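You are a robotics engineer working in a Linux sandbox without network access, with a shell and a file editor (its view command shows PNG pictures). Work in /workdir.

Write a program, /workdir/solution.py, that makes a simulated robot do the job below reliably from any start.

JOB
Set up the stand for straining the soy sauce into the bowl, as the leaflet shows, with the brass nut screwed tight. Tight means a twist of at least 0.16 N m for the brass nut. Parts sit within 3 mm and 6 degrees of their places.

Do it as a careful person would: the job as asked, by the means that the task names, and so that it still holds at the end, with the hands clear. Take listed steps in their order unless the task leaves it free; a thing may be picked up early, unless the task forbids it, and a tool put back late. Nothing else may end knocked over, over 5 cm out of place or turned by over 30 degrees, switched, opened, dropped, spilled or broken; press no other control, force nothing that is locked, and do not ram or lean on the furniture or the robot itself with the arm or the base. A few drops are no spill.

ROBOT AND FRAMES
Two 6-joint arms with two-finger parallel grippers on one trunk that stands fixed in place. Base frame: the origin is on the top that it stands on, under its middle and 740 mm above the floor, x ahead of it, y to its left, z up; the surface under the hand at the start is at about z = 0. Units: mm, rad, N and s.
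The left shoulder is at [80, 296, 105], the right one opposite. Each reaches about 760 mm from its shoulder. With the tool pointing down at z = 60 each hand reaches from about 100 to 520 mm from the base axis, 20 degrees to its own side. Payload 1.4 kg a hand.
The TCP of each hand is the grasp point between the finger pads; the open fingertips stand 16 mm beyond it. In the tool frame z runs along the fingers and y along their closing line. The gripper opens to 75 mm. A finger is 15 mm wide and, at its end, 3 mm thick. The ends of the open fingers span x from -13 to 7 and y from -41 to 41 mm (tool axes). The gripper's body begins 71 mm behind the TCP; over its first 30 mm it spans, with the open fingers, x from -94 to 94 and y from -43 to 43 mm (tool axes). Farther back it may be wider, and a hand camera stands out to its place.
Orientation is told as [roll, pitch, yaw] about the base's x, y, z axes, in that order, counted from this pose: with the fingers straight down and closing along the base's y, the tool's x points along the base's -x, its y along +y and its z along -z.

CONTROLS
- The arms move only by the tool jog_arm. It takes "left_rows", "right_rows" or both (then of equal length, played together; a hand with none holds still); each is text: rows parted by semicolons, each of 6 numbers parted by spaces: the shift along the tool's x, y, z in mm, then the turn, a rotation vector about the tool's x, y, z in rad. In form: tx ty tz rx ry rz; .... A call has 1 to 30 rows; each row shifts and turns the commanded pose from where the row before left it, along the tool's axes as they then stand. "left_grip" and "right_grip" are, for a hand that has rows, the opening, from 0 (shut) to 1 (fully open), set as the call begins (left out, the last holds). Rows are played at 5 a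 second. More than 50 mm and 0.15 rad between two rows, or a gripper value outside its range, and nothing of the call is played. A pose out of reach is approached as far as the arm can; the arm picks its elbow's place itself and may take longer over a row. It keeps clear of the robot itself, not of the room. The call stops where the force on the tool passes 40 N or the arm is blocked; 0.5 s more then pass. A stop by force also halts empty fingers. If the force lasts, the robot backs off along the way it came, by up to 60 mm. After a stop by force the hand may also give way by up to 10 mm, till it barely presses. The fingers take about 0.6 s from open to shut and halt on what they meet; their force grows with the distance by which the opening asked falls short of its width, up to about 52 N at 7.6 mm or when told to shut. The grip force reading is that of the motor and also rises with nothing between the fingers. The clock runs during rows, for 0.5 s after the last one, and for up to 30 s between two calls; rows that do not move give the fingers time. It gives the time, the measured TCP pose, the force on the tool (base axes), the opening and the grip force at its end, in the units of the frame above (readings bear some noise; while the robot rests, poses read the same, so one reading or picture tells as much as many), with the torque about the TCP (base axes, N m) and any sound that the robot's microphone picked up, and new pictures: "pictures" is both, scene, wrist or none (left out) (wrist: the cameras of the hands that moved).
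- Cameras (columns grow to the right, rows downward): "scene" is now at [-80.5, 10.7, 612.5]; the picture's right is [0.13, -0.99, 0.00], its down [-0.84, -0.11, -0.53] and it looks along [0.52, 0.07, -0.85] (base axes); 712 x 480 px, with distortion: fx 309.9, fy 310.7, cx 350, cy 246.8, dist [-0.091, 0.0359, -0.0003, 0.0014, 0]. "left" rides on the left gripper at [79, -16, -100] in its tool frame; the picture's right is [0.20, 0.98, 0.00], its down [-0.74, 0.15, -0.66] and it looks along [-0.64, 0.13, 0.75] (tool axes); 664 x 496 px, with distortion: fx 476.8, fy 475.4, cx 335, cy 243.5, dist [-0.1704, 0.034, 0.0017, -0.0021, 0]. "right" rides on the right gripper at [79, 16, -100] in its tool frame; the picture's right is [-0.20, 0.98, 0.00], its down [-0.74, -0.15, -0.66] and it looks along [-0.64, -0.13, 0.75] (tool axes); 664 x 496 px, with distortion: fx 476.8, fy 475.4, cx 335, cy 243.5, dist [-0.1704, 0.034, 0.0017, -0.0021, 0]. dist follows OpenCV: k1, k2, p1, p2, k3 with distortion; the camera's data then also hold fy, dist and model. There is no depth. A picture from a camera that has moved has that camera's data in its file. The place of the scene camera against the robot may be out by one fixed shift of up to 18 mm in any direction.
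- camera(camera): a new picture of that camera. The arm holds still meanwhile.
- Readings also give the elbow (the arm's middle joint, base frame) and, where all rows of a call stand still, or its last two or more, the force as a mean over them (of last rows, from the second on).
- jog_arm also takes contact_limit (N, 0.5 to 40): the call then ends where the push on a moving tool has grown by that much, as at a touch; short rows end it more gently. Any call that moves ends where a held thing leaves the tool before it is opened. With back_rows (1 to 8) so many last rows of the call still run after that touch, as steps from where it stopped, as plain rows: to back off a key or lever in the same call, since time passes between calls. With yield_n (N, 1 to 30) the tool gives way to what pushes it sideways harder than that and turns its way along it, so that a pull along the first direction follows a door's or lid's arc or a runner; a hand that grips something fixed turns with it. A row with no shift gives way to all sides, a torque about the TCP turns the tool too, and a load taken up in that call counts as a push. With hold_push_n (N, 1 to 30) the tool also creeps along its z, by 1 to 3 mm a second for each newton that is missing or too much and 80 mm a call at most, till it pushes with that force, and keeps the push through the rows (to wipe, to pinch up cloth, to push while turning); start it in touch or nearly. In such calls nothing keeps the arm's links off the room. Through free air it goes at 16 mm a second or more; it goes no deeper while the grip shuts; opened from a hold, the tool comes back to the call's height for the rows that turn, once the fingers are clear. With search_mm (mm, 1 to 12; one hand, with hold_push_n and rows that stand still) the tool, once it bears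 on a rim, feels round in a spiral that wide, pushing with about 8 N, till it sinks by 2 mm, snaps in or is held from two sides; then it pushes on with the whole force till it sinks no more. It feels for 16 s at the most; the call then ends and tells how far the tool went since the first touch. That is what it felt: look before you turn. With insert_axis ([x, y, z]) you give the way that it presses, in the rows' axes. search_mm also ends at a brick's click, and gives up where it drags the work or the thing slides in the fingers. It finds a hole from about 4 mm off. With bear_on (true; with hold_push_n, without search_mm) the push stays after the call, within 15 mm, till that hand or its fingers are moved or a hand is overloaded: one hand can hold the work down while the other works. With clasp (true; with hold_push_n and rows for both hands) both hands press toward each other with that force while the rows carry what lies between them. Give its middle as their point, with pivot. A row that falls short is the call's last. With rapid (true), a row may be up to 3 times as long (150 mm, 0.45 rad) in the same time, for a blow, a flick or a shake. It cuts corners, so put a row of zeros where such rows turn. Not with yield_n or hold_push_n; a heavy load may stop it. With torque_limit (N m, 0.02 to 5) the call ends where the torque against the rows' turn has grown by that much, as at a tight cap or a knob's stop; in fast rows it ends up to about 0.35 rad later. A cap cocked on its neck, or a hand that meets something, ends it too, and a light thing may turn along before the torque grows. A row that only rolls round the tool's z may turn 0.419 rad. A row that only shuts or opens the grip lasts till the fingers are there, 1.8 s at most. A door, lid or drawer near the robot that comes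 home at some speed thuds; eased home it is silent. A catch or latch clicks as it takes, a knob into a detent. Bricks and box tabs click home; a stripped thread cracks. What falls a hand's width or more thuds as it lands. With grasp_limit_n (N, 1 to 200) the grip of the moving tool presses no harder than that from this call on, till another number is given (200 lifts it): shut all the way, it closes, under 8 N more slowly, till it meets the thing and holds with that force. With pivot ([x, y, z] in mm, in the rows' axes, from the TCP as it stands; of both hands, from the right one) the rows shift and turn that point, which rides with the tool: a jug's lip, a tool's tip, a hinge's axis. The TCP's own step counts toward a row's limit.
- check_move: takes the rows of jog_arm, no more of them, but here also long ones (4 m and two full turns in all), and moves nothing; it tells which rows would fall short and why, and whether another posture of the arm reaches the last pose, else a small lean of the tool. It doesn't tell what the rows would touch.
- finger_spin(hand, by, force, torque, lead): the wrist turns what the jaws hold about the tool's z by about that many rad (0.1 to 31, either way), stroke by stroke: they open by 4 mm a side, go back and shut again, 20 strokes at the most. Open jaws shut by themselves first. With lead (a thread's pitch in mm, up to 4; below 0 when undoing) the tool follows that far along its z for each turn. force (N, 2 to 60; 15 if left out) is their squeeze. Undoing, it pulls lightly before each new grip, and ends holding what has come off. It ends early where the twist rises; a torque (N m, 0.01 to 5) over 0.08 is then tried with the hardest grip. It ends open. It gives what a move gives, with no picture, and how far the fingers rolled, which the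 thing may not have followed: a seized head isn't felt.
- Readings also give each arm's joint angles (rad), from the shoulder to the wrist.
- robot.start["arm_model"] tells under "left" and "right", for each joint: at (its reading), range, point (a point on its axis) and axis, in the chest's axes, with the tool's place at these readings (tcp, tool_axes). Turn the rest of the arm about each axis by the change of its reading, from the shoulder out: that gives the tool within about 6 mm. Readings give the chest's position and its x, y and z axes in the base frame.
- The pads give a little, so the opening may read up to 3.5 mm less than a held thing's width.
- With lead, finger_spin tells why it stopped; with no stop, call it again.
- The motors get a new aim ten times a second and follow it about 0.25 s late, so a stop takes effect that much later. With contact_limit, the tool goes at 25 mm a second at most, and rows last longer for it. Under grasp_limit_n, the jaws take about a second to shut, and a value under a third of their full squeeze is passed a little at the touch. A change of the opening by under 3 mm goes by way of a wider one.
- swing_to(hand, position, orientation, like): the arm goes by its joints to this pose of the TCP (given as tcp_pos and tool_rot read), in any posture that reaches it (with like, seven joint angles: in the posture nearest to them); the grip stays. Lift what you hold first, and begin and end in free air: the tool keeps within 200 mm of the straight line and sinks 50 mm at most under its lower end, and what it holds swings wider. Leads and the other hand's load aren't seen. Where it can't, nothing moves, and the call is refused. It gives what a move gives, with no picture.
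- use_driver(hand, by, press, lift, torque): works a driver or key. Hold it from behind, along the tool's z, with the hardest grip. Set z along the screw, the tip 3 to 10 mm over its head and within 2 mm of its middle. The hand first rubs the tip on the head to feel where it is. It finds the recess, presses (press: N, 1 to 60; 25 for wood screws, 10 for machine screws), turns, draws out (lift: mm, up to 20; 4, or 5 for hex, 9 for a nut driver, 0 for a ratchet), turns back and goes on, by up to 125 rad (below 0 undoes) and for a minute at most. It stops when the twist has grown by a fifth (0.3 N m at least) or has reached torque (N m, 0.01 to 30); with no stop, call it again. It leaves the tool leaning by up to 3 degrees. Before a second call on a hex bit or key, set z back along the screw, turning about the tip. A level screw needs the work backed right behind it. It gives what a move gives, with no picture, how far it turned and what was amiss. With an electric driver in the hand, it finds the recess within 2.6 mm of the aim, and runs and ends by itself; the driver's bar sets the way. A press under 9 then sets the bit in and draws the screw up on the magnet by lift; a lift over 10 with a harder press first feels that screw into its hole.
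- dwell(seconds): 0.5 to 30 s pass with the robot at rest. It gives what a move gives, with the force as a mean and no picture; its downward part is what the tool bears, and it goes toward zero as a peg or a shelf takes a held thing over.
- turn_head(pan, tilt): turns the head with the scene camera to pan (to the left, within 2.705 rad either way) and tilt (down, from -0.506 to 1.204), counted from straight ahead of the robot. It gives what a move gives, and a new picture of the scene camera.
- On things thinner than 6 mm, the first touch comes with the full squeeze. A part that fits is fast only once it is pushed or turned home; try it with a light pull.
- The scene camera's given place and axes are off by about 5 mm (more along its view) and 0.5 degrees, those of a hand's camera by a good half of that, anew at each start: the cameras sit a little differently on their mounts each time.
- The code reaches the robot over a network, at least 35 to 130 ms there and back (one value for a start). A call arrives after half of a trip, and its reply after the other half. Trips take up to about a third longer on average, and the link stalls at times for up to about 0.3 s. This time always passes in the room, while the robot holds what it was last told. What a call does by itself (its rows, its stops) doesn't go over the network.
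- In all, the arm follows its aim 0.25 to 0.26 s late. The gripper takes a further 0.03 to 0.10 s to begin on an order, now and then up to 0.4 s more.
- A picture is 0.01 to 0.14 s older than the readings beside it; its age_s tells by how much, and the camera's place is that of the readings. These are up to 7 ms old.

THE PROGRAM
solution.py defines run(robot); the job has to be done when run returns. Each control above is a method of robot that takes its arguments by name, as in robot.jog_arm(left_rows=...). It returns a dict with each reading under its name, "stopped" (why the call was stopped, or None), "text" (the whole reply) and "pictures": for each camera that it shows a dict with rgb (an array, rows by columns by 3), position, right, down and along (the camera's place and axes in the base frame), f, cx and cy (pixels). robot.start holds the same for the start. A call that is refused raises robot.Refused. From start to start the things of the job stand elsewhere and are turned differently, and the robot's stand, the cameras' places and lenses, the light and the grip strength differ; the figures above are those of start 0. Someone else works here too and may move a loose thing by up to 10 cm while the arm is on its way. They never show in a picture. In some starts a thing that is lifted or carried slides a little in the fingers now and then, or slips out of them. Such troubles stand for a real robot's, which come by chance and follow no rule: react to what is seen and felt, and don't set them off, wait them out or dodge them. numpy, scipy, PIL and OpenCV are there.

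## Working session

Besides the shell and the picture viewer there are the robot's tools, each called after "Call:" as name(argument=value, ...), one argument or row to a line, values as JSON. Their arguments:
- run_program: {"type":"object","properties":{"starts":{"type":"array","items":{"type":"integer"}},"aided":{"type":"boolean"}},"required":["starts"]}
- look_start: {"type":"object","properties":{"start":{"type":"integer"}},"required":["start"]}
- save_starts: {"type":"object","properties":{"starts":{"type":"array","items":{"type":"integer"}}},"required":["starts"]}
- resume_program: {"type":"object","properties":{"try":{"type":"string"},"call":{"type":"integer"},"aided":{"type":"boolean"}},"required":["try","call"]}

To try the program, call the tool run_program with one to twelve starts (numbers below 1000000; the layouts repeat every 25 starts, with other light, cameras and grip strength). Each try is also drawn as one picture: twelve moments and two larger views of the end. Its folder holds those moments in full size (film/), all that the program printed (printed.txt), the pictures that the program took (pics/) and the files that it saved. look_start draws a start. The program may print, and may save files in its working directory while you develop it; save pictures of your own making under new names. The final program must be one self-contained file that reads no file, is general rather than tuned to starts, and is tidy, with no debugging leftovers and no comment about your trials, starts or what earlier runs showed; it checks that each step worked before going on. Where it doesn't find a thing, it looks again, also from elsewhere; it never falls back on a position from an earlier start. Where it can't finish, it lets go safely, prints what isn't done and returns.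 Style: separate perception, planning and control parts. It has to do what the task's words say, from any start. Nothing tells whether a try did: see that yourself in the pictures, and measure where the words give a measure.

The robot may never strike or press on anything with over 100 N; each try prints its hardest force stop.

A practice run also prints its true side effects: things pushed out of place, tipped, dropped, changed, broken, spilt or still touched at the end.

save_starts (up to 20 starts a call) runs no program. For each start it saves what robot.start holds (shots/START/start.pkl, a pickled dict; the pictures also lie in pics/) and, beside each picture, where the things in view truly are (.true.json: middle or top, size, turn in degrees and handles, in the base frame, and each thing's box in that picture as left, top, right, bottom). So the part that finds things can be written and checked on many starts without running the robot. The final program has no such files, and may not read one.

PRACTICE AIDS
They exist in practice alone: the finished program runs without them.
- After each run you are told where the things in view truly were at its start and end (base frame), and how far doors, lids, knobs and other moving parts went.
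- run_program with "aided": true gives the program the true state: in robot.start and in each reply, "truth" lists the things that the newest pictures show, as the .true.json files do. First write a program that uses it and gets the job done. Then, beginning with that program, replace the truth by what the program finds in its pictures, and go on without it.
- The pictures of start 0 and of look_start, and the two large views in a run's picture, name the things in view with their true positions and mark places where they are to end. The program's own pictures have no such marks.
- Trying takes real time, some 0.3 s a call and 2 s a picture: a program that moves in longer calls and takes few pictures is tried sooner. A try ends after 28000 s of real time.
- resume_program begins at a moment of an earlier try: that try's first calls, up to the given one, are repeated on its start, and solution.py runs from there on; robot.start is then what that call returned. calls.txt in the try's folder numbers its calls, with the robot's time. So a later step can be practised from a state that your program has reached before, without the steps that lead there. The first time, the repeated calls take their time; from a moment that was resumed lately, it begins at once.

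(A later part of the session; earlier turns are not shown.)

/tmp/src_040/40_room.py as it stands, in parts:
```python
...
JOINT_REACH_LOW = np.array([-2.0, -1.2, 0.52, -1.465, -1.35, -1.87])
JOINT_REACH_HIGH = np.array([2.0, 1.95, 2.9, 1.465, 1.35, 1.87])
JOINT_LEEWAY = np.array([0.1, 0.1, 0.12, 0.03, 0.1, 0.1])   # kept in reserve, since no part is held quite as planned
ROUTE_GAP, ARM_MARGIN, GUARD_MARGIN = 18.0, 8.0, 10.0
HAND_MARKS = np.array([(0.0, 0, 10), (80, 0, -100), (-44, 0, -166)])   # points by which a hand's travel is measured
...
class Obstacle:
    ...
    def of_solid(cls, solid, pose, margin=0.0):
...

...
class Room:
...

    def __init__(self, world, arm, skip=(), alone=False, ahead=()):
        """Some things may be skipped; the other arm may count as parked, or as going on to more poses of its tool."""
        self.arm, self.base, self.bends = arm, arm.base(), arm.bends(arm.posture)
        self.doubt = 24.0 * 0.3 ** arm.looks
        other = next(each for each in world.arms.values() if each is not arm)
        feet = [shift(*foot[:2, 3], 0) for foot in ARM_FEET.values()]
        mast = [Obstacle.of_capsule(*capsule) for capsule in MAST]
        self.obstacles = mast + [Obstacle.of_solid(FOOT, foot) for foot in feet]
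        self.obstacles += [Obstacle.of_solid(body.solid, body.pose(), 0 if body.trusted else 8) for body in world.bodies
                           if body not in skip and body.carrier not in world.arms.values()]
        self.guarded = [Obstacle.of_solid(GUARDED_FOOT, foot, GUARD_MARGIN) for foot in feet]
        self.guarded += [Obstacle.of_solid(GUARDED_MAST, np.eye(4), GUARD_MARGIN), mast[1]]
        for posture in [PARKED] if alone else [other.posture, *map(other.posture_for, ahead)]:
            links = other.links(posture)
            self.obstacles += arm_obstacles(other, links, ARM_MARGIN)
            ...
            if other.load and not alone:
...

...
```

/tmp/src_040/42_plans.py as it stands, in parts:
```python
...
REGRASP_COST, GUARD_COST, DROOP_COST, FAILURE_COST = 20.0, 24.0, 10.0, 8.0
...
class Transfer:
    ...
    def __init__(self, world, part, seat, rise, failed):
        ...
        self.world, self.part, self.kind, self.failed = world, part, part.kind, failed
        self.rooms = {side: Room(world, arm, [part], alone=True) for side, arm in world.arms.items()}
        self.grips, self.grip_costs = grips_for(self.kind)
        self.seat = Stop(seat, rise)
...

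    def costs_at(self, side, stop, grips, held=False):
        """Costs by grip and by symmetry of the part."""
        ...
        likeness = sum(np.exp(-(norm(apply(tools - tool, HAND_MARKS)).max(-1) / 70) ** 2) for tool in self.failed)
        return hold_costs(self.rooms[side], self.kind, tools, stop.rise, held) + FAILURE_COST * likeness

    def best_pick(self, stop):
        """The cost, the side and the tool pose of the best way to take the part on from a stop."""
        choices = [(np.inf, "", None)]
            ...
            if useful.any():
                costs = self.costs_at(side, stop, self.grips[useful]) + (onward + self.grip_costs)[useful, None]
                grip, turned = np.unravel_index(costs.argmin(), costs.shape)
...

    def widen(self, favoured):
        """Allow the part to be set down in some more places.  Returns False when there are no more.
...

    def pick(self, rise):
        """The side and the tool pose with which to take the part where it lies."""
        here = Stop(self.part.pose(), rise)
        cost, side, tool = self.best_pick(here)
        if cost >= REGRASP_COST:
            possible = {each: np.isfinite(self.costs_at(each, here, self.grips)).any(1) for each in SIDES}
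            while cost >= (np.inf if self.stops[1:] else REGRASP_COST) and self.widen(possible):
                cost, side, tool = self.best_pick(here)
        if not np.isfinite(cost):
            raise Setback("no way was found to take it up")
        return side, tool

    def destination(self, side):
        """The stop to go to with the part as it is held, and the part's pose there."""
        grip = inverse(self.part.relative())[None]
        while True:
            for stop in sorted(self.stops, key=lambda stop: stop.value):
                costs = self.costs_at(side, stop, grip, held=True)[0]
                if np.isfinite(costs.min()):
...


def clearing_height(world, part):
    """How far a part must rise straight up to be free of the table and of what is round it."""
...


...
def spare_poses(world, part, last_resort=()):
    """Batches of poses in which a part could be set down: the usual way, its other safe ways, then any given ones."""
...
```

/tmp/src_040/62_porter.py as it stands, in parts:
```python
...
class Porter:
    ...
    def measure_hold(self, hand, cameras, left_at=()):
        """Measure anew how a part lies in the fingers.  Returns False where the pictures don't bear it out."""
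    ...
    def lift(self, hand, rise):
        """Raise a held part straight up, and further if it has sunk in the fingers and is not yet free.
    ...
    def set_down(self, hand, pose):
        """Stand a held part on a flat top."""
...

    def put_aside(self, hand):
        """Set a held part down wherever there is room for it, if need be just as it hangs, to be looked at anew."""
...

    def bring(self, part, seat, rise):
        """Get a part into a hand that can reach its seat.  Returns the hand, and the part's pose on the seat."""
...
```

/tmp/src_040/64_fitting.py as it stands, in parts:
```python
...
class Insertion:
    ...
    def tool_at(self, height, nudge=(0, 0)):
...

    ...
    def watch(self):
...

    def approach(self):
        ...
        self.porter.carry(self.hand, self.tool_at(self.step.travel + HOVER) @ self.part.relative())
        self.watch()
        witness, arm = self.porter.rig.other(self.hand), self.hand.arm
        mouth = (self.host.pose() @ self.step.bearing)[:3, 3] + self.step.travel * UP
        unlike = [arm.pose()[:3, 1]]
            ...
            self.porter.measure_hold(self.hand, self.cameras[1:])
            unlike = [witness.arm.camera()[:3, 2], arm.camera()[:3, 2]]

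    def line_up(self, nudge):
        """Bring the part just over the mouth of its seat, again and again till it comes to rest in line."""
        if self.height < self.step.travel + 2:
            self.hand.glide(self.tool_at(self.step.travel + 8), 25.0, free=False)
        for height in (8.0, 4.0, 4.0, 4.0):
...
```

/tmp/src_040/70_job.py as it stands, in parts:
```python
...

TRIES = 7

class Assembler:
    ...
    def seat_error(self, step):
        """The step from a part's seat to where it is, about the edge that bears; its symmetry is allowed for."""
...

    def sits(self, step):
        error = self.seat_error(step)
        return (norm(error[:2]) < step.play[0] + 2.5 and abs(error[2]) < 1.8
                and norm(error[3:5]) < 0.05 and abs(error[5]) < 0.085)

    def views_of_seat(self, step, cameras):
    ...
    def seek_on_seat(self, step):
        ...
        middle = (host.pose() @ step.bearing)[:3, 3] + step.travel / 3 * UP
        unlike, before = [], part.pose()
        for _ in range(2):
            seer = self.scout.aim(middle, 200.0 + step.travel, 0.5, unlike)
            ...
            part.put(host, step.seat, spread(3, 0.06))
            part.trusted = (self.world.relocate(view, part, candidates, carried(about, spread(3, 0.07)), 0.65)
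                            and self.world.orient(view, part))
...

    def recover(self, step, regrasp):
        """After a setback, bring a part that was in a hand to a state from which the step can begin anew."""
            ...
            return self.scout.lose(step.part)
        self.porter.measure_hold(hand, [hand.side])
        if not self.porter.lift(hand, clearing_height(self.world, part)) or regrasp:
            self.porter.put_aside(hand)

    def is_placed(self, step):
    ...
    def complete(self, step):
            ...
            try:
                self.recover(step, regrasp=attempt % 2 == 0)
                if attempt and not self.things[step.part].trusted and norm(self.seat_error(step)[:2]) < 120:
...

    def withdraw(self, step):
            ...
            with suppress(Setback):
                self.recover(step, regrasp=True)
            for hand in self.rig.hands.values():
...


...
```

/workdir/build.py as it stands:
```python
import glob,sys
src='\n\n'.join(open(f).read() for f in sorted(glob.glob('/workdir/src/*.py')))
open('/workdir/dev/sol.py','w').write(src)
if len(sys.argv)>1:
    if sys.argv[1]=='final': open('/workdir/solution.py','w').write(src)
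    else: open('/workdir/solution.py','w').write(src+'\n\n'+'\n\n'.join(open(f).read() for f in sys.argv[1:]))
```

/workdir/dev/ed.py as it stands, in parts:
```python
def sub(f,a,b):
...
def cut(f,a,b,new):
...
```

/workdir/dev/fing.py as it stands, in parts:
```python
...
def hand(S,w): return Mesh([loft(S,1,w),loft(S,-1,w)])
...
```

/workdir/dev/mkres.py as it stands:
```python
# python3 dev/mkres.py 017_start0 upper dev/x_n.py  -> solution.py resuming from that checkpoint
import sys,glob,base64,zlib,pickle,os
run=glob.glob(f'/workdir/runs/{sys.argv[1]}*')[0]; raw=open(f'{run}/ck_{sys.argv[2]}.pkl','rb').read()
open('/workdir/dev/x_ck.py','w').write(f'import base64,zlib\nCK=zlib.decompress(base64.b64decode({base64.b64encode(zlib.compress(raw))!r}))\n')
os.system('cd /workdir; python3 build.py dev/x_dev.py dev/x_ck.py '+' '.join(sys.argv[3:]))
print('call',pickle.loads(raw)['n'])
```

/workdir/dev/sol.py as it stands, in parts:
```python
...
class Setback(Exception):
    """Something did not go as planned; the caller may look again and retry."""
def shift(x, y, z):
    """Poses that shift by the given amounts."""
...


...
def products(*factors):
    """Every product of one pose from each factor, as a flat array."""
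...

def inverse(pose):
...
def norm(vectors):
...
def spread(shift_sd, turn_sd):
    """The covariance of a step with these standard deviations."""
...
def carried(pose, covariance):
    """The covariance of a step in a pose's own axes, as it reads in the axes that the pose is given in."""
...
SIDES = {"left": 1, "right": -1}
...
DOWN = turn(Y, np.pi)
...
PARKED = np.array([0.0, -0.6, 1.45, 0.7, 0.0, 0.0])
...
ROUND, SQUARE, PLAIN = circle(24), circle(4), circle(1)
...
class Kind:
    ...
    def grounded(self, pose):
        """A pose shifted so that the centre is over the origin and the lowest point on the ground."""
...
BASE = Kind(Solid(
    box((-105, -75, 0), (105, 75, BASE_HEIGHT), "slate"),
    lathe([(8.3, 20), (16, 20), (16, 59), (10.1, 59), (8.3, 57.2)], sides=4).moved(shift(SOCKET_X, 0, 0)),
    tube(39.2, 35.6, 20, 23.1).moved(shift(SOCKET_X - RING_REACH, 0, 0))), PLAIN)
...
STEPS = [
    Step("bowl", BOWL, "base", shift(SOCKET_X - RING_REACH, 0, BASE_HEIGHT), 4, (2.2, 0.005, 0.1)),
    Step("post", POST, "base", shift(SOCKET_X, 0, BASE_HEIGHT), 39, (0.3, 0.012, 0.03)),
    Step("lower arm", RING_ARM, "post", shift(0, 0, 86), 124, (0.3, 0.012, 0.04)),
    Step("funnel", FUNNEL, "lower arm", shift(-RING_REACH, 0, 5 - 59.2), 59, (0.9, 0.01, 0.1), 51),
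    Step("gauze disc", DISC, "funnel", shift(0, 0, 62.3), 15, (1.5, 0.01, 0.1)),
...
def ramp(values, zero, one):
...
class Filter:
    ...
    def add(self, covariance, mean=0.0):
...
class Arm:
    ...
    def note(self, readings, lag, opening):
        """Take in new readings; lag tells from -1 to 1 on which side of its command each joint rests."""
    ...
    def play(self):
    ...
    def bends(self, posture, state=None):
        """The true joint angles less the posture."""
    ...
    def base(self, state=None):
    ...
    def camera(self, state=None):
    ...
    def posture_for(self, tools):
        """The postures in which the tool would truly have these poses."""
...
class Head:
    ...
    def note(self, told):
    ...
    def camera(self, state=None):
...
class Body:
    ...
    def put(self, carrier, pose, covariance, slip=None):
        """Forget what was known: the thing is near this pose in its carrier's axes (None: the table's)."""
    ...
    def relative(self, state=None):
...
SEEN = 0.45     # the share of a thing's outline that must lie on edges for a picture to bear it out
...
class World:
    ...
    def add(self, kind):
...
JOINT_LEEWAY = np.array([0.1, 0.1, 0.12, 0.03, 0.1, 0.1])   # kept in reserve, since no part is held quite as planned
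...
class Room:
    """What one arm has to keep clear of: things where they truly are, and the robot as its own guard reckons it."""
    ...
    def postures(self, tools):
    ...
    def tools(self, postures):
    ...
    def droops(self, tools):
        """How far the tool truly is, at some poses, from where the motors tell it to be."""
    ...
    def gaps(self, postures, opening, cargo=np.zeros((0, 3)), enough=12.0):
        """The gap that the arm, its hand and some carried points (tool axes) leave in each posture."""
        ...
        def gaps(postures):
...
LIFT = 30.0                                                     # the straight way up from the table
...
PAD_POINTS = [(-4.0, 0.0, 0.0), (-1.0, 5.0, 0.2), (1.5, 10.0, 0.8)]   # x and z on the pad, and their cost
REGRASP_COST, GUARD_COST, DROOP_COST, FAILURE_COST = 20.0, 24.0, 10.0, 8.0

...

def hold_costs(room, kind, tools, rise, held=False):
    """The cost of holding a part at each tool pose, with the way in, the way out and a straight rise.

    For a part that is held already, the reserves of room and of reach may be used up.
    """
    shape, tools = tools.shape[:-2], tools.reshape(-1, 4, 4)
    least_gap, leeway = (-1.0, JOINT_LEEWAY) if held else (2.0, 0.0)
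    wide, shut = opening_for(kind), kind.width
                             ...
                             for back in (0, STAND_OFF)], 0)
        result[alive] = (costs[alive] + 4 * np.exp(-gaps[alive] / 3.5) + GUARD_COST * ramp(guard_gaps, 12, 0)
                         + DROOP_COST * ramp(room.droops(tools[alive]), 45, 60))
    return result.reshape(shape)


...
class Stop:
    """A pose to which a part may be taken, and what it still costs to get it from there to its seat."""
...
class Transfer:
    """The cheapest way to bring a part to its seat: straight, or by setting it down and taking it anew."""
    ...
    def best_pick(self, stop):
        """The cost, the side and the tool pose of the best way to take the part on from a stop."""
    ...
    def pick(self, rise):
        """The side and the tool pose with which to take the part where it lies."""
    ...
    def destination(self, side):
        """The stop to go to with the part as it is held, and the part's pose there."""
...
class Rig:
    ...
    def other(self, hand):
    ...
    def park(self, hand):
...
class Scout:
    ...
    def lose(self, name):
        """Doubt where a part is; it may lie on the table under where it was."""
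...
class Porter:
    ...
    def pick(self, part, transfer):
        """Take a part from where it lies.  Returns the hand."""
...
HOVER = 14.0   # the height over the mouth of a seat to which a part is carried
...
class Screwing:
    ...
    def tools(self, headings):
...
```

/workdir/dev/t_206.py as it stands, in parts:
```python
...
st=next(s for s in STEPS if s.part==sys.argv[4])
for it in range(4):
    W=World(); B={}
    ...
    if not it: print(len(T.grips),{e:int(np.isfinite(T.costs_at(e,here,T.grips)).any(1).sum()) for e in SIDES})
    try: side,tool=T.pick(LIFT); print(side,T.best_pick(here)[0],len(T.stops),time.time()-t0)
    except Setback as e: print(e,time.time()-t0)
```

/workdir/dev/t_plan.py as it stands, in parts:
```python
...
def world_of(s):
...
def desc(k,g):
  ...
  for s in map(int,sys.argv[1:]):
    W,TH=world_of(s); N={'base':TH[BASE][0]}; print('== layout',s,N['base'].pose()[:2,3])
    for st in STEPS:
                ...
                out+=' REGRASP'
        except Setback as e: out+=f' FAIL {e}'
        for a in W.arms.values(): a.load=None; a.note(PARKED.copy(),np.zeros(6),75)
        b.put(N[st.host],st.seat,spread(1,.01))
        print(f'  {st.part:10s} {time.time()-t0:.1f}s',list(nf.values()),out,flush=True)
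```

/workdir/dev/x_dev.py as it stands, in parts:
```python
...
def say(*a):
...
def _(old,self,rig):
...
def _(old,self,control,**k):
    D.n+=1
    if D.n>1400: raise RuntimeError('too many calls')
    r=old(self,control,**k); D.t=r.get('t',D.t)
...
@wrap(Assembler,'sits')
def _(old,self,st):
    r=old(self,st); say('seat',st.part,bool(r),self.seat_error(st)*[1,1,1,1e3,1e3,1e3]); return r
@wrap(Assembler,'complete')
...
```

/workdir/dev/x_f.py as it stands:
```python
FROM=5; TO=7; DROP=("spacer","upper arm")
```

```bash
cd /workdir/dev; python3 t_elb.py | tail -8 | cut -c1-600; grep -n "def ramp" -A4 ../src/*.py; awk '/===== cup/{f=1} f' ../runs/040_start702/log.txt | grep -v "  reg\|glide\|trim\|opening\|swoop" | cut -c1-200 | head -110
```

```text
406 [ 0.75  0.62  0.45  1.41 -0.43  0.7 ] [ 0.74  0.66  0.38  1.53 -0.41  0.71]
0 0.55 6 [1.26 5.03] [('upper arm', '030_start412'), ('upper arm', '040_start704')]
0.55 0.7 6 [1.52 4.76] [('lower arm', '040_start704'), ('upper arm', '030_start409'), ('upper arm', '030_start412'), ('upper arm', '030_start424'), ('upper arm', '032_start504'), ('upper arm', '040_start704')]
0.7 0.85 34 [1.17 2.55] [('lower arm', '030_start412'), ('lower arm', '032_start504'), ('lower arm', '040_start704'), ('lower arm', '040_start713'), ('spacer', '030_start412'), ('spacer', '030_start418'), ('spacer', '032_start504'), ('spacer', '032_start513')]
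0.85 1.0 68 [0.8  1.98] 
1 1.2 224 [0.92 2.01] 
1.2 1.5 209 [0.99 2.36] 
1.5 3 775 [0.91 2.01] 
../src/30_view.py:5:def ramp(values, zero, one):
../src/30_view.py-6-    return np.clip((values - zero) / (one - zero), 0, 1)
../src/30_view.py-7-
../src/30_view.py-8-
../src/30_view.py-9-def direction_bins(normals):
[614 1090s] ===== cup
[615 1092s] travel right 2 [0.0, -0.6, 1.45, 0.7, 0.0, 0.0] short [-2.7 -4.4  0.1 -9.3 -3.3 -0. ]
[617 1098s] travel left 3 [-1.2, 0.11, 2.21, -0.08, -0.11, 0.32] short [ 2.5  4.8 -2.7 -8.5  1.8 -1.6]
[630 1111s] hold cup True tcp [-3.7 -6.7 42.6] z [0.39, 0.69, -0.61] | off [ 231.8 -104.4 -116.4] [   5.4 -217.3] yaw -963
[631 1117s] travel left 3 [-0.76, -0.28, 1.88, 0.69, 0.18, -0.16] short [-5.5  1.5 -4.6  4.9  5.6 -5.9]
[632 1117s] SLIP upper arm
[632 1117s] hold cup True tcp [-3.6 -6.6 42.6] z [0.38, 0.69, -0.61] | off [ 1.4  0.7 42.4] [-7.1 15.8] yaw -13
[634 1124s] travel right 2 [0.91, -0.75, 2.87, -0.52, 0.14, 1.43] short [ 16.2  22.7  -0.1 -26.7 -20.   -1.9]
[634 1124s] aim right [330.9  77.4 173.7] dir [0.93, 0.36, -0.11] range 277
[635 1124s] SLIP funnel
[635 1124s] hold cup True tcp [-3.8 -6.7 42.5] z [0.4, 0.69, -0.61] | off [-0.1 -0.7 40.7] [-6.4 26.9] yaw 9
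[636 1130s] travel right 3 [0.31, 0.29, 1.6, 1.11, 1.29, 1.45] short [-19.  -28.3  41.  -43.5  45.7  29. ]
[636 1130s] aim right [330.9  77.4 173.7] dir [-0.15, 0.52, -0.84] range 263
[637 1130s] hold cup True tcp [-3.8 -6.8 42.6] z [0.4, 0.69, -0.6] | off [-1.6 -0.5 39.8] [ 1.2 40. ] yaw 17
[637 1130s] LINEUP (0, 0)
[639 1133s] SLIP cup
[640 1133s] SLIP cup
[640 1133s] RELOCATE cup False [0. 0. 0. 0. 0. 0.]
[640 1133s] hold cup True tcp [-3.7 -6.5 42.3] z [0.41, 0.67, -0.62] | off [ 0.3  1.7 34.6] [-15.3 -38.7] yaw 20
[643 1138s] SLIP cup
[643 1138s] hold cup True tcp [-4.1 -7.5 43. ] z [0.41, 0.69, -0.59] | off [-1.1 -2.  29.4] [10.4 32.9] yaw -13
[645 1142s] SLIP cup
[646 1142s] SLIP cup
[646 1142s] hold cup True tcp [-3.9 -7.2 43.1] z [0.41, 0.69, -0.6] | off [ 0.4  0.6 30.6] [-2.8 -6.7] yaw 1
[649 1146s] hold cup True tcp [-4.1 -7.4 42.9] z [0.4, 0.69, -0.6] | off [-0.6 -0.6 18.8] [-4.3  2.4] yaw 2
[651 1148s] SLIP gauze disc
[651 1148s] SLIP funnel
[652 1148s] hold cup True tcp [-4.1 -7.3 42.9] z [0.41, 0.69, -0.6] | off [0.2 0.8 0.6] [ 2.4 -1.4] yaw -5
[656 1153s] ORIENT True 0
[657 1153s] seat cup False [ -0.   -0.3   0.1 -23.6   8.6 109.3]
[658 1159s] travel right 2 [0.55, -0.39, 2.62, -0.41, 0.75, 1.29] short [  9.2   9.   -6.   -5.8 -18.3  -5. ]
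[658 1159s] aim right [330.3  77.1 147.8] dir [0.78, 0.57, -0.27] range 255
[659 1159s] SLIP upper arm
[659 1159s] seat cup False [  0.3   0.4  -0.2 -22.1   7.6 101.6]
[660 1162s] travel right 2 [0.36, 0.28, 1.77, 0.89, 1.3, 0.08] short [ -6.1 -16.2  18.  -28.9  27.6  33.7]
[660 1162s] aim right [330.5  77.  148.2] dir [0.4, 0.88, -0.27] range 247
[661 1162s] SLIP nut
[661 1162s] seat cup False [  0.4   0.5  -0.3 -21.1   7.3  96.8]
[661 1162s] note cup [331.5  73.   24. ] tilt 0.00
[661 1162s] SETBACK it seems 0.7 mm and 6 degrees off its seat
[661 1162s] SEEKSEAT cup
[662 1167s] travel left 2 [-0.16, -0.31, 2.03, 0.92, -0.79, -1.01] short [ 7.8 -6.7  2.5  3.4 -1.2 14.1]
[662 1167s] aim left [330.5  77.2 156.8] dir [0.68, -0.21, -0.7] range 224
[663 1167s] RELOCATE cup False [0. 0. 0. 0. 0. 0.]
[663 1167s] note cup [331.5  73.   24. ] tilt 0.00
[664 1173s] travel right 2 [0.45, 0.23, 1.67, 0.82, 1.07, 1.03] short [-8.8 -8.4 -8.6 13.3 -1.8 -5.8]
[664 1173s] aim right [330.5  77.2 156.8] dir [0.29, 0.59, -0.76] range 221
[665 1173s] RELOCATE cup False [-0.  0.  0.  0.  0.  0.]
[665 1173s] note cup [331.5  73.   24. ] tilt 0.00
[665 1173s] SEEKSEAT -> False [   1.7   -5.1 -148.1    1.4   24.7 1579.1]
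[666 1179s] travel left 2 [-0.35, -0.65, 2.28, 0.92, -0.51, -1.46] short [ -0.7   2.6  -2.4  12.4   4.8 -11.8]
[666 1179s] aim left [331.5  73.   24. ] dir [0.6, -0.0, -0.8] range 343
[667 1179s] confirm cup 0.19 False
[667 1179s] note cup [358.4 128.6  46.6] tilt 1.48
[668 1195s] travel left 2 [0.63, 0.13, 2.24, 1.28, -1.27, -1.75] short [ -6.9  -3.8   1.9 -12.5   0.4  -5.6]
[668 1195s] aim left [358.4 128.6  46.6] dir [-0.14, -0.76, -0.63] range 343
[669 1195s] confirm cup 0.66 False
[669 1195s] note cup [  68.3 -615.4   17.5] tilt 3.10
[670 1212s] travel right 3 [-0.99, 0.38, 1.75, 1.34, -0.78, -1.68] short [-12.5   8.5  18.1  29.   11.3 -49.4]
[670 1212s] aim right [  68.3 -615.4   17.5] dir [-0.14, 0.19, -0.97] range 241
[671 1212s] note cup [  69.4 -626.7   29.9] tilt 1.57
[671 1212s] ORIENT True 0
[671 1212s] confirm cup 0.81 True
[673 1224s] travel left 2 [0.0, -0.6, 1.45, 0.7, 0.0, 0.0] short [13.2 12.7 -3.1 -4.2 -8.9  2.8]
[675 1231s] travel right 2 [-1.15, -0.13, 2.25, 0.56, -0.78, 0.81] short [ -5.  -10.2  -0.3  26.1 -10.7 -13.2]
[676 1231s] SETBACK it is not where it was
[677 1237s] travel right 2 [-1.0, -0.56, 2.46, 0.74, -0.76, -1.47] short [ -0.1  -7.9 -15.   35.2   2.3  -5.5]
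[677 1237s] aim right [  67.9 -625.8   28.6] dir [0.3, -0.52, -0.8] range 269
[678 1237s] note cup [  58.5 -659.2   26. ] tilt 1.64
[678 1237s] confirm cup 0.86 False
[679 1242s] travel right 2 [-0.8, 0.1, 2.23, 0.9, -1.12, -0.37] short [ 6.6 16.5  5.7  2.8  7.6 16.3]
[679 1242s] aim right [  58.5 -659.2   26. ] dir [-0.05, -0.83, -0.56] range 274
[680 1242s] note cup [  35.7 -702.1   30.5] tilt 0.21
[680 1242s] confirm cup 0.82 False
[681 1247s] travel right 2 [-1.08, 0.42, 1.56, 1.26, -0.96, -1.81] short [ -7.   -2.   21.  -28.5   4.7 -18.2]
[681 1247s] aim right [  35.7 -702.1   30.5] dir [-0.25, 0.07, -0.97] range 279
[682 1247s] note cup [  -0.3 -701.4   28.8] tilt 1.48
[682 1247s] confirm cup 0.93 False
[682 1247s] SEEK cup True
[684 1256s] travel right 2 [0.0, -0.6, 1.45, 0.7, 0.0, 0.0] short [  9.9   4.4 -11.4  14.6 -29.4   0.2]
[687 1261s] note cup [477.6 112.3  21.8] tilt 0.19
[688 1268s] travel left 2 [-0.01, 0.36, 1.62, 1.0, -0.78, -0.77] short [-8.9 -4.8  2.   2.8  4.4  3.4]
[688 1268s] aim left [477.6 112.3  21.8] dir [0.57, -0.14, -0.81] range 270
[689 1268s] confirm cup 0.43 False
[689 1268s] note cup [382.4 136.7  48.7] tilt 1.75
[690 1281s] travel right 2 [0.34, 0.08, 2.49, -0.38, 1.17, 0.86] short [ 10.4  26.9 -14.5 -78.7   7.7  37.2]
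[690 1281s] aim right [382.4 136.7  48.7] dir [0.62, 0.73, -0.29] range 348
[691 1281s] confirm cup 0.64 False
[691 1281s] note cup [468.9 717.   15.7] tilt 2.99
[692 1292s] travel left 3 [0.57, 0.3, 2.39, -0.65, 0.37, -1.77] short [  0.2  -2.1   6.4 -14.2   2.6   0.3]
[692 1292s] aim left [468.9 717.   15.7] dir [-0.16, 0.89, -0.42] range 273
[693 1292s] confirm cup 0.61 False
[693 1292s] note cup [536.8 715.   24.4] tilt 1.53
[693 1292s] note cup [478.9 107.2  24.1] tilt 0.09
[694 1303s] travel left 2 [-0.03, 0.25, 1.76, 0.81, -0.73, -1.46] short [-1.  -8.5  4.5  7.6 -1.5  1.7]
[694 1303s] aim left [478.9 107.2  24.1] dir [0.33, -0.02, -0.94] range 270
[695 1303s] note cup [449.3 123.9  29. ] tilt 1.27
[695 1303s] ORIENT True 0
[695 1303s] confirm cup 0.80 True
[695 1303s] SETBACK no way was found to take it up
[695 1303s] SEEKSEAT cup
[696 1332s] travel left 2 [-0.16, -0.31, 2.04, 0.93, -0.79, -1.01] short [-6.1 -1.9 -4.1 -1.6  7.3 -3.5]
[696 1332s] aim left [330.3  76.8 156.9] dir [0.68, -0.21, -0.7] range 227
[697 1332s] RELOCATE cup False [-0.  0.  0.  0.  0.  0.]
[697 1332s] note cup [449.2 123.8  28.6] tilt 1.27
[698 1338s] travel right 2 [0.45, 0.23, 1.67, 0.82, 1.07, 1.03] short [  2.8 -29.4 -36.9 -41.5  69.9  24.7]
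[698 1338s] aim right [330.3  76.8 156.9] dir [0.27, 0.5, -0.82] range 207
[699 1338s] SLIP post
[699 1338s] SLIP bowl
[699 1338s] SLIP lower arm
```

```bash
cd /workdir/dev; cp -r ../src /tmp/src_040b; cat > /tmp/e1.py <<'EOF'
import sys; sys.path.insert(0,'/workdir/dev')
from ed import *
# --- planning
sub('src/42_plans.py','REGRASP_COST, GUARD_COST, DROOP_COST, FAILURE_COST = 20.0, 24.0, 10.0, 8.0','REGRASP_COST, GUARD_COST, DROOP_COST, STRETCH_COST, FAILURE_COST = 20.0, 24.0, 10.0, 12.0, 8.0')
sub('src/42_plans.py','''def hold_costs(room, kind, tools, rise, held=False):
    """The cost of holding a part at each tool pose, with the way in, the way out and a straight rise.

    For a part that is held already, the reserves of room and of reach may be used up.
    """''','''def hold_costs(room, kind, tools, rise, tight=False):
    """The cost of holding a part at each tool pose, with the way in, the way out and a straight rise.

    Where it is tight, as for a part that is held already, the reserves of room and of reach may be used up.
    """''')
sub('src/42_plans.py','(-1.0, JOINT_LEEWAY) if held else','(-1.0, JOINT_LEEWAY) if tight else')
sub('src/42_plans.py','''        result[alive] = (costs[alive] + 4 * np.exp(-gaps[alive] / 3.5) + GUARD_COST * ramp(guard_gaps, 12, 0)
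                         + DROOP_COST * ramp(room.droops(tools[alive]), 45, 60))''','''        elbows = room.postures(shift(0, 0, rise) @ tools[alive])[:, 2]
        result[alive] = (costs[alive] + 4 * np.exp(-gaps[alive] / 3.5) + GUARD_COST * ramp(guard_gaps, 12, 0)
                         + DROOP_COST * ramp(room.droops(tools[alive]), 45, 60) + STRETCH_COST * ramp(elbows, 0.9, 0.5) ** 2)''')
EOF
python3 /tmp/e1.py; cd ..; python3 build.py; cd dev
cat > t_str.py <<'EOF'
from t_plan import *
import sol
sol.STRETCH_COST=float(sys.argv[1])
for s in map(int,sys.argv[2:]):
    W,TH=world_of(s); N={'base':TH[BASE][0]}; print('== layout',s,N['base'].pose()[:2,3])
    for st in STEPS:
        if not TH.get(st.kind): b=W.add(st.kind); b.put(N[st.host],st.seat,spread(1,.01)); N[st.part]=b; continue
        b=N[st.part]=TH[st.kind].pop(0); t0=time.time(); out=''
        if st.part in ('upper arm','lower arm'):
          try:
            T=Transfer(W,b,N[st.host].pose()@st.seat,st.travel+HOVER,[])
            for it in range(3):
                side,tool=T.pick(LIFT); a=W.arms[side]; c=T.best_pick(Stop(b.pose(),LIFT))[0]; e0=a.posture_for(shift(0,0,LIFT)@tool)[2]
                b.put(a,inverse(tool)@b.pose(),spread(1,.01)); a.load=b; a.note(a.posture_for(shift(0,0,LIFT)@tool),np.zeros(6),st.kind.width)
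                stop,pose=T.destination(side); t2=pose@inverse(b.relative()); q2=Room(W,a).postures(shift(0,0,stop.rise)@t2)
                out+=f' {side[0]} c{c:.1f} {desc(st.kind,inverse(b.relative()))} e {e0:.2f}->{q2[2]:.2f} @{pose[:2,3].round()}'
                a.load=None; b.put(None,pose,spread(1,.01)); a.note(PARKED.copy(),np.zeros(6),75)
                if stop is T.seat: break
          except Setback as e: out+=f' FAIL {e}'
          print(f'  {st.part:10s} {time.time()-t0:.1f}s',out,flush=True)
        for a in W.arms.values(): a.load=None; a.note(PARKED.copy(),np.zeros(6),75)
        b.put(N[st.host],st.seat,spread(1,.01))
EOF
export OMP_NUM_THREADS=1 OPENBLAS_NUM_THREADS=1; (timeout 280 python3 t_str.py 0 4 12 9 24 13 > /tmp/a0.txt 2>&1 &) ; timeout 280 python3 t_str.py 12 4 12 9 24 13 > /tmp/a1.txt 2>&1; sleep 2; cat /tmp/a0.txt; echo; cat /tmp/a1.txt
```

```text
== layout 4 [360. -30.]
  lower arm  1.2s  l c24.5 lean 24 tcp [ 0. -4. 32.] e 2.33->1.34 @[445. 458.] l c3.3 lean 54 tcp [-7.  0. 41.] e 2.30->0.58 @[430. -30.]
  upper arm  0.1s  l c3.3 lean 54 tcp [-7.  0. 41.] e 2.41->0.58 @[430. -30.]
== layout 12 [360. -30.]
  lower arm  0.1s  r c2.5 lean 48 tcp [-4. -0. 37.] e 1.55->0.83 @[430. -30.]
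  upper arm  0.1s  l c3.3 lean 54 tcp [-7.  0. 41.] e 2.41->0.57 @[430. -30.]
== layout 9 [360. -30.]
  lower arm  0.1s  l c3.3 lean 54 tcp [-7.  0. 41.] e 2.45->0.58 @[430. -30.]
  upper arm  0.1s  l c3.3 lean 54 tcp [-7.  0. 41.] e 2.41->0.58 @[430. -30.]
== layout 24 [355. -29.]
  lower arm  2.1s  l c23.5 lean 42 tcp [-0. -3. 31.] e 2.18->2.13 @[125. -13.] r c2.4 lean 48 tcp [-4.  0. 37.] e 2.23->0.85 @[425. -29.]
  upper arm  0.1s  l c3.2 lean 54 tcp [-7.  0. 41.] e 2.43->0.63 @[425. -29.]
== layout 13 [352. -19.]
  lower arm  0.1s  l c3.3 lean 54 tcp [-7.  0. 41.] e 2.57->0.75 @[422. -19.]
  upper arm  0.1s  l c3.0 lean 54 tcp [ 0.  2. 31.] e 2.50->0.57 @[422. -19.]

== layout 4 [360. -30.]
  lower arm  1.3s  l c32.2 lean 24 tcp [ 0. -4. 32.] e 2.33->1.34 @[445. 458.] l c11.0 lean 54 tcp [-7.  0. 41.] e 2.30->0.58 @[430. -30.]
  upper arm  0.1s  l c11.0 lean 54 tcp [-7.  0. 41.] e 2.41->0.58 @[430. -30.]
== layout 12 [360. -30.]
  lower arm  0.1s  r c2.9 lean 48 tcp [-4. -0. 37.] e 1.55->0.83 @[430. -30.]
  upper arm  0.1s  l c11.4 lean 54 tcp [-7.  0. 41.] e 2.41->0.57 @[430. -30.]
== layout 9 [360. -30.]
  lower arm  0.1s  l c11.0 lean 54 tcp [-7.  0. 41.] e 2.45->0.58 @[430. -30.]
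  upper arm  0.1s  l c11.0 lean 54 tcp [-7.  0. 41.] e 2.41->0.58 @[430. -30.]
== layout 24 [355. -29.]
  lower arm  2.1s  l c23.7 lean 42 tcp [-0. -3. 31.] e 2.18->2.13 @[125. -13.] r c2.6 lean 48 tcp [-4.  0. 37.] e 2.23->0.85 @[425. -29.]
  upper arm  0.1s  l c8.8 lean 54 tcp [-7.  0. 41.] e 2.43->0.63 @[425. -29.]
== layout 13 [352. -19.]
  lower arm  0.1s  l c5.0 lean 54 tcp [-7.  0. 41.] e 2.57->0.75 @[422. -19.]
  upper arm  0.1s  r c4.8 lean 54 tcp [-7.  0. 41.] e 0.80->1.02 @[422. -19.]
```

```bash
cd /workdir/dev; cat > /tmp/e2.py <<'EOF'
import sys; sys.path.insert(0,'/workdir/dev')
from ed import *
P='src/42_plans.py'
# --- tight rooms
sub('src/40_room.py','''    def __init__(self, world, arm, skip=(), alone=False, ahead=()):
        """Some things may be skipped; the other arm may count as parked, or as going on to more poses of its tool."""
        self.arm, self.base, self.bends = arm, arm.base(), arm.bends(arm.posture)
''','''    def __init__(self, world, arm, skip=(), alone=False, ahead=(), tight=False):
        """Some things may be skipped; the other arm may count as parked, or as going on to more poses of its tool.

        Where it is tight, as for a part that is held already, the reserves of room and of reach may be used up.
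        """
        self.arm, self.base, self.bends, self.tight = arm, arm.base(), arm.bends(arm.posture), tight
''')
sub('src/40_room.py','''        self.obstacles += [Obstacle.of_solid(body.solid, body.pose(), 0 if body.trusted else 8) for body in world.bodies
                           if body not in skip and body.carrier not in world.arms.values()]''','''        self.obstacles += [Obstacle.of_solid(body.solid, body.pose(), 0 if body.trusted or tight else DOUBT_MARGIN)
                           for body in world.bodies if body not in skip and body.carrier not in world.arms.values()]''')
sub('src/40_room.py','ROUTE_GAP, ARM_MARGIN, GUARD_MARGIN = 18.0, 8.0, 10.0','ROUTE_GAP, ARM_MARGIN, GUARD_MARGIN, DOUBT_MARGIN = 18.0, 8.0, 10.0, 8.0')
sub('src/40_room.py','np.array([0.1, 0.1, 0.12, 0.03, 0.1, 0.1])','np.array([0.1, 0.1, 0.04, 0.03, 0.1, 0.1])')
sub(P,'''def hold_costs(room, kind, tools, rise, tight=False):
    """The cost of holding a part at each tool pose, with the way in, the way out and a straight rise.

    Where it is tight, as for a part that is held already, the reserves of room and of reach may be used up.
    """''','''def hold_costs(room, kind, tools, rise):
    """The cost of holding a part at each tool pose, with the way in, the way out and a straight rise."""''')
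sub(P,'JOINT_LEEWAY) if tight else','JOINT_LEEWAY) if room.tight else')
sub(P,'''        self.rooms = {side: Room(world, arm, [part], alone=True) for side, arm in world.arms.items()}
''','''        self.rooms = {(side, tight): Room(world, arm, [part], alone=True, tight=tight)
                      for side, arm in world.arms.items() for tight in (False, True)}
''')
sub(P,'def costs_at(self, side, stop, grips, held=False):','def costs_at(self, side, stop, grips, tight=False):')
sub(P,'hold_costs(self.rooms[side], self.kind, tools, stop.rise, held)','hold_costs(self.rooms[side, tight], self.kind, tools, stop.rise)')
sub(P,'def best_pick(self, stop):','def best_pick(self, stop, tight=False):')
sub(P,'costs = self.costs_at(side, stop, self.grips[useful]) + (onward','costs = self.costs_at(side, stop, self.grips[useful], tight) + (onward')
cut(P,'    def pick(self, rise):','    def destination(','''    def pick(self, rise):
        """The side and the tool pose with which to take the part where it lies, if need be with no room to spare."""
        here = Stop(self.part.pose(), rise)
        for tight in (False, True):
            cost, side, tool = self.best_pick(here, tight)
            if cost >= REGRASP_COST:
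                possible = {each: np.isfinite(self.costs_at(each, here, self.grips, tight)).any(1) for each in SIDES}
                if not np.any(list(possible.values())):
                    continue
                while cost >= (np.inf if self.stops[1:] else REGRASP_COST) and self.widen(possible):
                    cost, side, tool = self.best_pick(here, tight)
            if np.isfinite(cost):
                return side, tool
        raise Setback("no way was found to take it up")

''')
sub(P,'self.costs_at(side, stop, grip, held=True)','self.costs_at(side, stop, grip, tight=True)')
# --- porter
cut('src/62_porter.py','    def put_aside(self, hand):','    def bring(','''    def put_aside(self, hand, anyhow):
        """Set a held part down, to be looked at anew; it stays in the hand where there is no room for that.

        Anyhow: if need be just as it hangs, or as it would hang from upright fingers.
        """
        part = hand.arm.load
        room = Room(self.world, hand.arm, [part], alone=True, tight=True)
        hanging = [ROUND @ part.kind.grounded(pose) for pose in (part.pose(), DOWN @ part.relative())] * anyhow
        self.rig.park(self.rig.other(hand))
        for batch in spare_poses(self.world, part, hanging):
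            poses = products(batch, part.kind.symmetry)
            costs = hold_costs(room, part.kind, poses @ inverse(part.relative()), LIFT)
            if np.isfinite(costs).any():
                self.set_down(hand, poses[costs.argmin()])
                part.trusted = False
                return

''')
# --- fitting
sub('src/64_fitting.py','''        self.watch()
        witness, arm = self.porter.rig.other(self.hand), self.hand.arm
''','''        held = self.porter.measure_hold(self.hand, self.cameras)
        witness, arm = self.porter.rig.other(self.hand), self.hand.arm
''')
sub('src/64_fitting.py','''            unlike = [witness.arm.camera()[:3, 2], arm.camera()[:3, 2]]
''','''            unlike = [witness.arm.camera()[:3, 2], arm.camera()[:3, 2]]
        if not held:
            self.watch()
        if not arm.posture_for(self.tool_at(self.step.travel + HOVER))[2] > (JOINT_REACH_LOW - JOINT_LEEWAY)[2]:
            raise Setback("with this hold the arm would be at full stretch")
''')
# --- job
J='src/70_job.py'
sub(J,'TRIES = 7','TRIES = 10')
sub(J,'''    def sits(self, step):
        error = self.seat_error(step)
        return (norm(error[:2]) < step.play[0] + 2.5 and abs(error[2]) < 1.8
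                and norm(error[3:5]) < 0.05 and abs(error[5]) < 0.085)''','''    def sits(self, step, heading=0.085):
        error = self.seat_error(step)
        return (norm(error[:2]) < step.play[0] + 2.5 and abs(error[2]) < 1.8
                and norm(error[3:5]) < 0.05 and abs(error[5]) < heading)''')
sub(J,'''        error = self.seat_error(step)
        self.scout.lose(step.part)
''','''        error = self.seat_error(step)
        if not (support >= SEEN and oriented and self.sits(step, heading=np.inf)):
            self.scout.lose(step.part)
''')
sub(J,'''        unlike, before = [], part.pose()
''','''        unlike, before, least = [], part.pose(), 0.55 if step.kind.handle else 0.65
''')
sub(J,'carried(about, spread(3, 0.07)), 0.65)','carried(about, spread(3, 0.07)), least)')
sub(J,'def recover(self, step, regrasp):','def recover(self, step, regrasp, anyhow):')
sub(J,'''        self.porter.measure_hold(hand, [hand.side])
        if not self.porter.lift(hand, clearing_height(self.world, part)) or regrasp:
            self.porter.put_aside(hand)
''','''        held, rise = self.porter.measure_hold(hand, [hand.side]), clearing_height(self.world, part)
        if np.isfinite(hand.arm.posture_for(shift(0, 0, rise) @ hand.arm.pose())).all():
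            held = self.porter.lift(hand, rise)
        if regrasp or not held:
            self.porter.put_aside(hand, anyhow)
''')
sub(J,'self.recover(step, regrasp=attempt % 2 == 0)','self.recover(step, regrasp=attempt % 2 == 0, anyhow=attempt >= 4)')
sub(J,'self.recover(step, regrasp=True)','self.recover(step, regrasp=True, anyhow=True)')
sub('dev/x_dev.py','''def _(old,self,st):
    r=old(self,st); say('seat\'''','''def _(old,self,st,**k):
    r=old(self,st,**k); say('seat\'''')
sub('dev/x_dev.py','D.n>1400','D.n>1800')
EOF
python3 /tmp/e2.py; cd ..; python3 build.py; grep -n "held=\|\.rooms" src/*.py; cd dev; sed -i 's/T.best_pick(here)\[0\]/T.best_pick(here,True)[0],tool[:3,2].round(2),Room(W,W.arms[side]).postures(tool).round(2)/; s/for it in range(4)/for it in range(2)/' t_206.py; time timeout 500 python3 t_206.py 040_start711 335 gauze spacer; sed -n 1,86p ../src/66_screwing.py
```

```text
src/42_plans.py:75:        self.rooms = {(side, tight): Room(world, arm, [part], alone=True, tight=tight)
src/42_plans.py:86:        return hold_costs(self.rooms[side, tight], self.kind, tools, stop.rise) + FAILURE_COST * likeness
324 {'left': 0, 'right': 0}
right 10.68256542892444 [ 0.49  0.13 -0.86] [ 0.32  0.98  0.85  0.78 -0.02  0.07] 1 0.14994192123413086
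right 10.68256542892444 [ 0.49  0.13 -0.86] [ 0.32  0.98  0.85  0.78 -0.02  0.07] 1 0.11116981506347656
# =============================================================================
# The job: screwing the nut tight
# =============================================================================

TIGHT = 0.22          # N m; the task asks for 0.16
HARDEST_GRIP = 52.0
SEATED = 1.5          # the height under which the nut counts as down on its seat
STROKES, PATIENCE = 90, 12   # in all, and in a row without headway


class Screwing:
    """Turns a nut that hangs on its stud down in strokes, with a new grip for each, till it is tight."""

    def __init__(self, scout, step):
        self.scout, self.rig, self.step = scout, scout.rig, step
        self.nut, self.post = scout.things[step.part], scout.things[step.host]
        side, self.grip, self.headings = best_stroke(scout.world, self.nut, self.post.pose() @ step.seat)
        self.hand = self.rig.hands[side]

    @property
    def height(self):
        return (self.nut.relative() - self.step.seat)[2, 3]

    def tools(self, headings):
        return self.post.pose() @ shift(0, 0, self.height) @ self.step.seat @ turn(Z, headings) @ self.grip

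    def watch(self, doubt):
        """See how high the nut is on the stud, allowing for some mm of doubt."""
        self.nut.put(self.post, shift(0, 0, self.height) @ self.step.seat, spread((0.4, 0.4, doubt), 0.03))
        self.nut.trusted = True
        if self.scout.look(self.hand.side)[1].get(self.nut, 0.0) < SEEN:
            self.scout.lose(self.step.part)
            raise Setback("it is not seen on the stud")

    def sweep(self, headings, **options):
        self.hand.follow(self.hand.arm.posture_for(self.tools(np.r_[headings, headings[-1]])), **options)

    def stroke(self, force, limit, push):
        """Grip, turn clockwise, open and go back.  Returns whether the twist grew to a limit."""
        hand, resisted = self.hand, False
        hand.trim(self.tools(self.headings[0]), np.zeros(3), 2.0, tries=2)
        hand.close(force)
        try:
            if abs(hand.arm.opening - NUT.width) < 4:
                self.sweep(self.headings, force=-push * UP, free=False, torque_limit=limit)
                hand.relax()
        except Setback as stop:
            resisted = "torque" in str(stop)
        hand.set_opening(opening_for(NUT))
        reached = norm(to_step(inverse(hand.arm.pose()) @ self.tools(self.headings))[:, 3:]).argmin()
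        self.sweep(self.headings[reached::-1])
        return resisted

    def turn_down(self):
        """Make strokes till three have met a tight twist with the nut on its seat.

        A twist that is felt higher up comes from the joints' friction, and the limit is raised above it.
        On the seat, fingers that feel none have slid round the nut, and they grip harder.
        """
        force, limit, heights, tight = GRIP_FORCE, TIGHT, [self.height], 0
        while tight < 3:
            idle = sum(height < self.height + 0.5 for height in heights)
            if idle > PATIENCE or len(heights) > STROKES:
                raise Setback(f"it does not get tight; it is {self.height:.1f} mm over its seat")
            resisted = self.stroke(force, limit, push=3.0 if idle > 4 else 1.0)
            self.watch(1.0)
            if resisted and self.height < SEATED:
                tight += 1
            elif resisted:
                limit = min(limit + 0.02, 2 * TIGHT)
            elif heights[-1] < SEATED:
                force = min(force + 3, HARDEST_GRIP)
            heights.append(self.height)

    def run(self):
        hand = self.hand
        self.rig.park(self.rig.other(hand))
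        hand.set_opening(opening_for(NUT))
        self.rig.go(hand, hand.arm.posture_for(self.tools(self.headings[0]) @ shift(0, 0, -STAND_OFF)))
        self.watch(3.0)
        hand.glide(self.tools(self.headings[0]))
        try:
            self.watch(1.0)
            self.turn_down()
        finally:
            hand.glide(hand.arm.pose() @ shift(0, 0, -STAND_OFF), 70.0)
real	0m0.910s
user	0m1.047s
sys	0m0.036s
```

```bash
cd /workdir; echo 'FROM=5; TO=7; DROP=()' > dev/x_f.py; python3 dev/mkres.py 040_start711 gauze dev/x_f.py dev/x_t.py
```

```text
call 327
```

Call:
resume_program(
  try="040_start711",
  call=327,
)

```text
start 711: the program ran to its end; ended at 906 s after 250 calls; force stops 0; side effects: none; picture: runs/041_start711/film.png
truly, at the start (base frame, mm): catch bowl middle [426.0, -521.0, 29.0], turned 171.0 degrees; square post middle [437.0, -15.0, 113.0], turned -90.0 degrees; ring arm middle [323.0, 265.0, 22.0], turned -125.0 degrees; steel funnel middle [432.0, -328.0, 47.0], turned 14.0 degrees; gauze disc middle [186.0, -222.0, 16.0], turned -135.0 degrees; red spacer middle [525.0, -94.0, 10.0], turned -68.0 degrees; ring arm middle [217.0, 83.0, 30.0], turned -115.0 degrees; strainer cup middle [245.0, -354.0, 34.0], turned -19.0 degrees; seed basket middle [243.0, -558.0, 25.0], turned -114.0 degrees; brass nut middle [179.0, -115.0, 9.0], turned -173.0 degrees; slate base middle [360.0, -180.0, 30.0], turned -90.0 degrees; blue board middle [365.0, -430.0, 16.0], turned -90.0 degrees; straining stand leaflet middle [620.0, -370.0, 133.0], turned -90.0 degrees; white muslin middle [631.0, 277.0, 17.0]; green board middle [351.0, 69.0, 17.0], turned -90.0 degrees; blue straining cloth middle [591.0, 82.0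, 15.0]
truly, at the end (base frame, mm): catch bowl middle [326.0, -180.0, 41.0], turned -146.0 degrees; square post middle [429.0, -180.0, 125.0], turned -90.0 degrees; ring arm middle [366.0, -180.0, 191.0], turned -90.0 degrees; steel funnel middle [325.0, -181.0, 89.0], turned -75.0 degrees; gauze disc middle [324.0, -182.0, 129.0], turned -92.0 degrees; red spacer middle [429.0, -179.0, 160.0], turned -90.0 degrees; ring arm middle [367.0, -180.0, 127.0], turned -90.0 degrees; strainer cup middle [245.0, -354.0, 34.0], turned -19.0 degrees; seed basket middle [243.0, -558.0, 25.0], turned -114.0 degrees; brass nut middle [179.0, -115.0, 9.0], turned -173.0 degrees
spacer: it is not where it was
upper arm: it would not go onto its seat
end 577 calls 906s real 1587s
```

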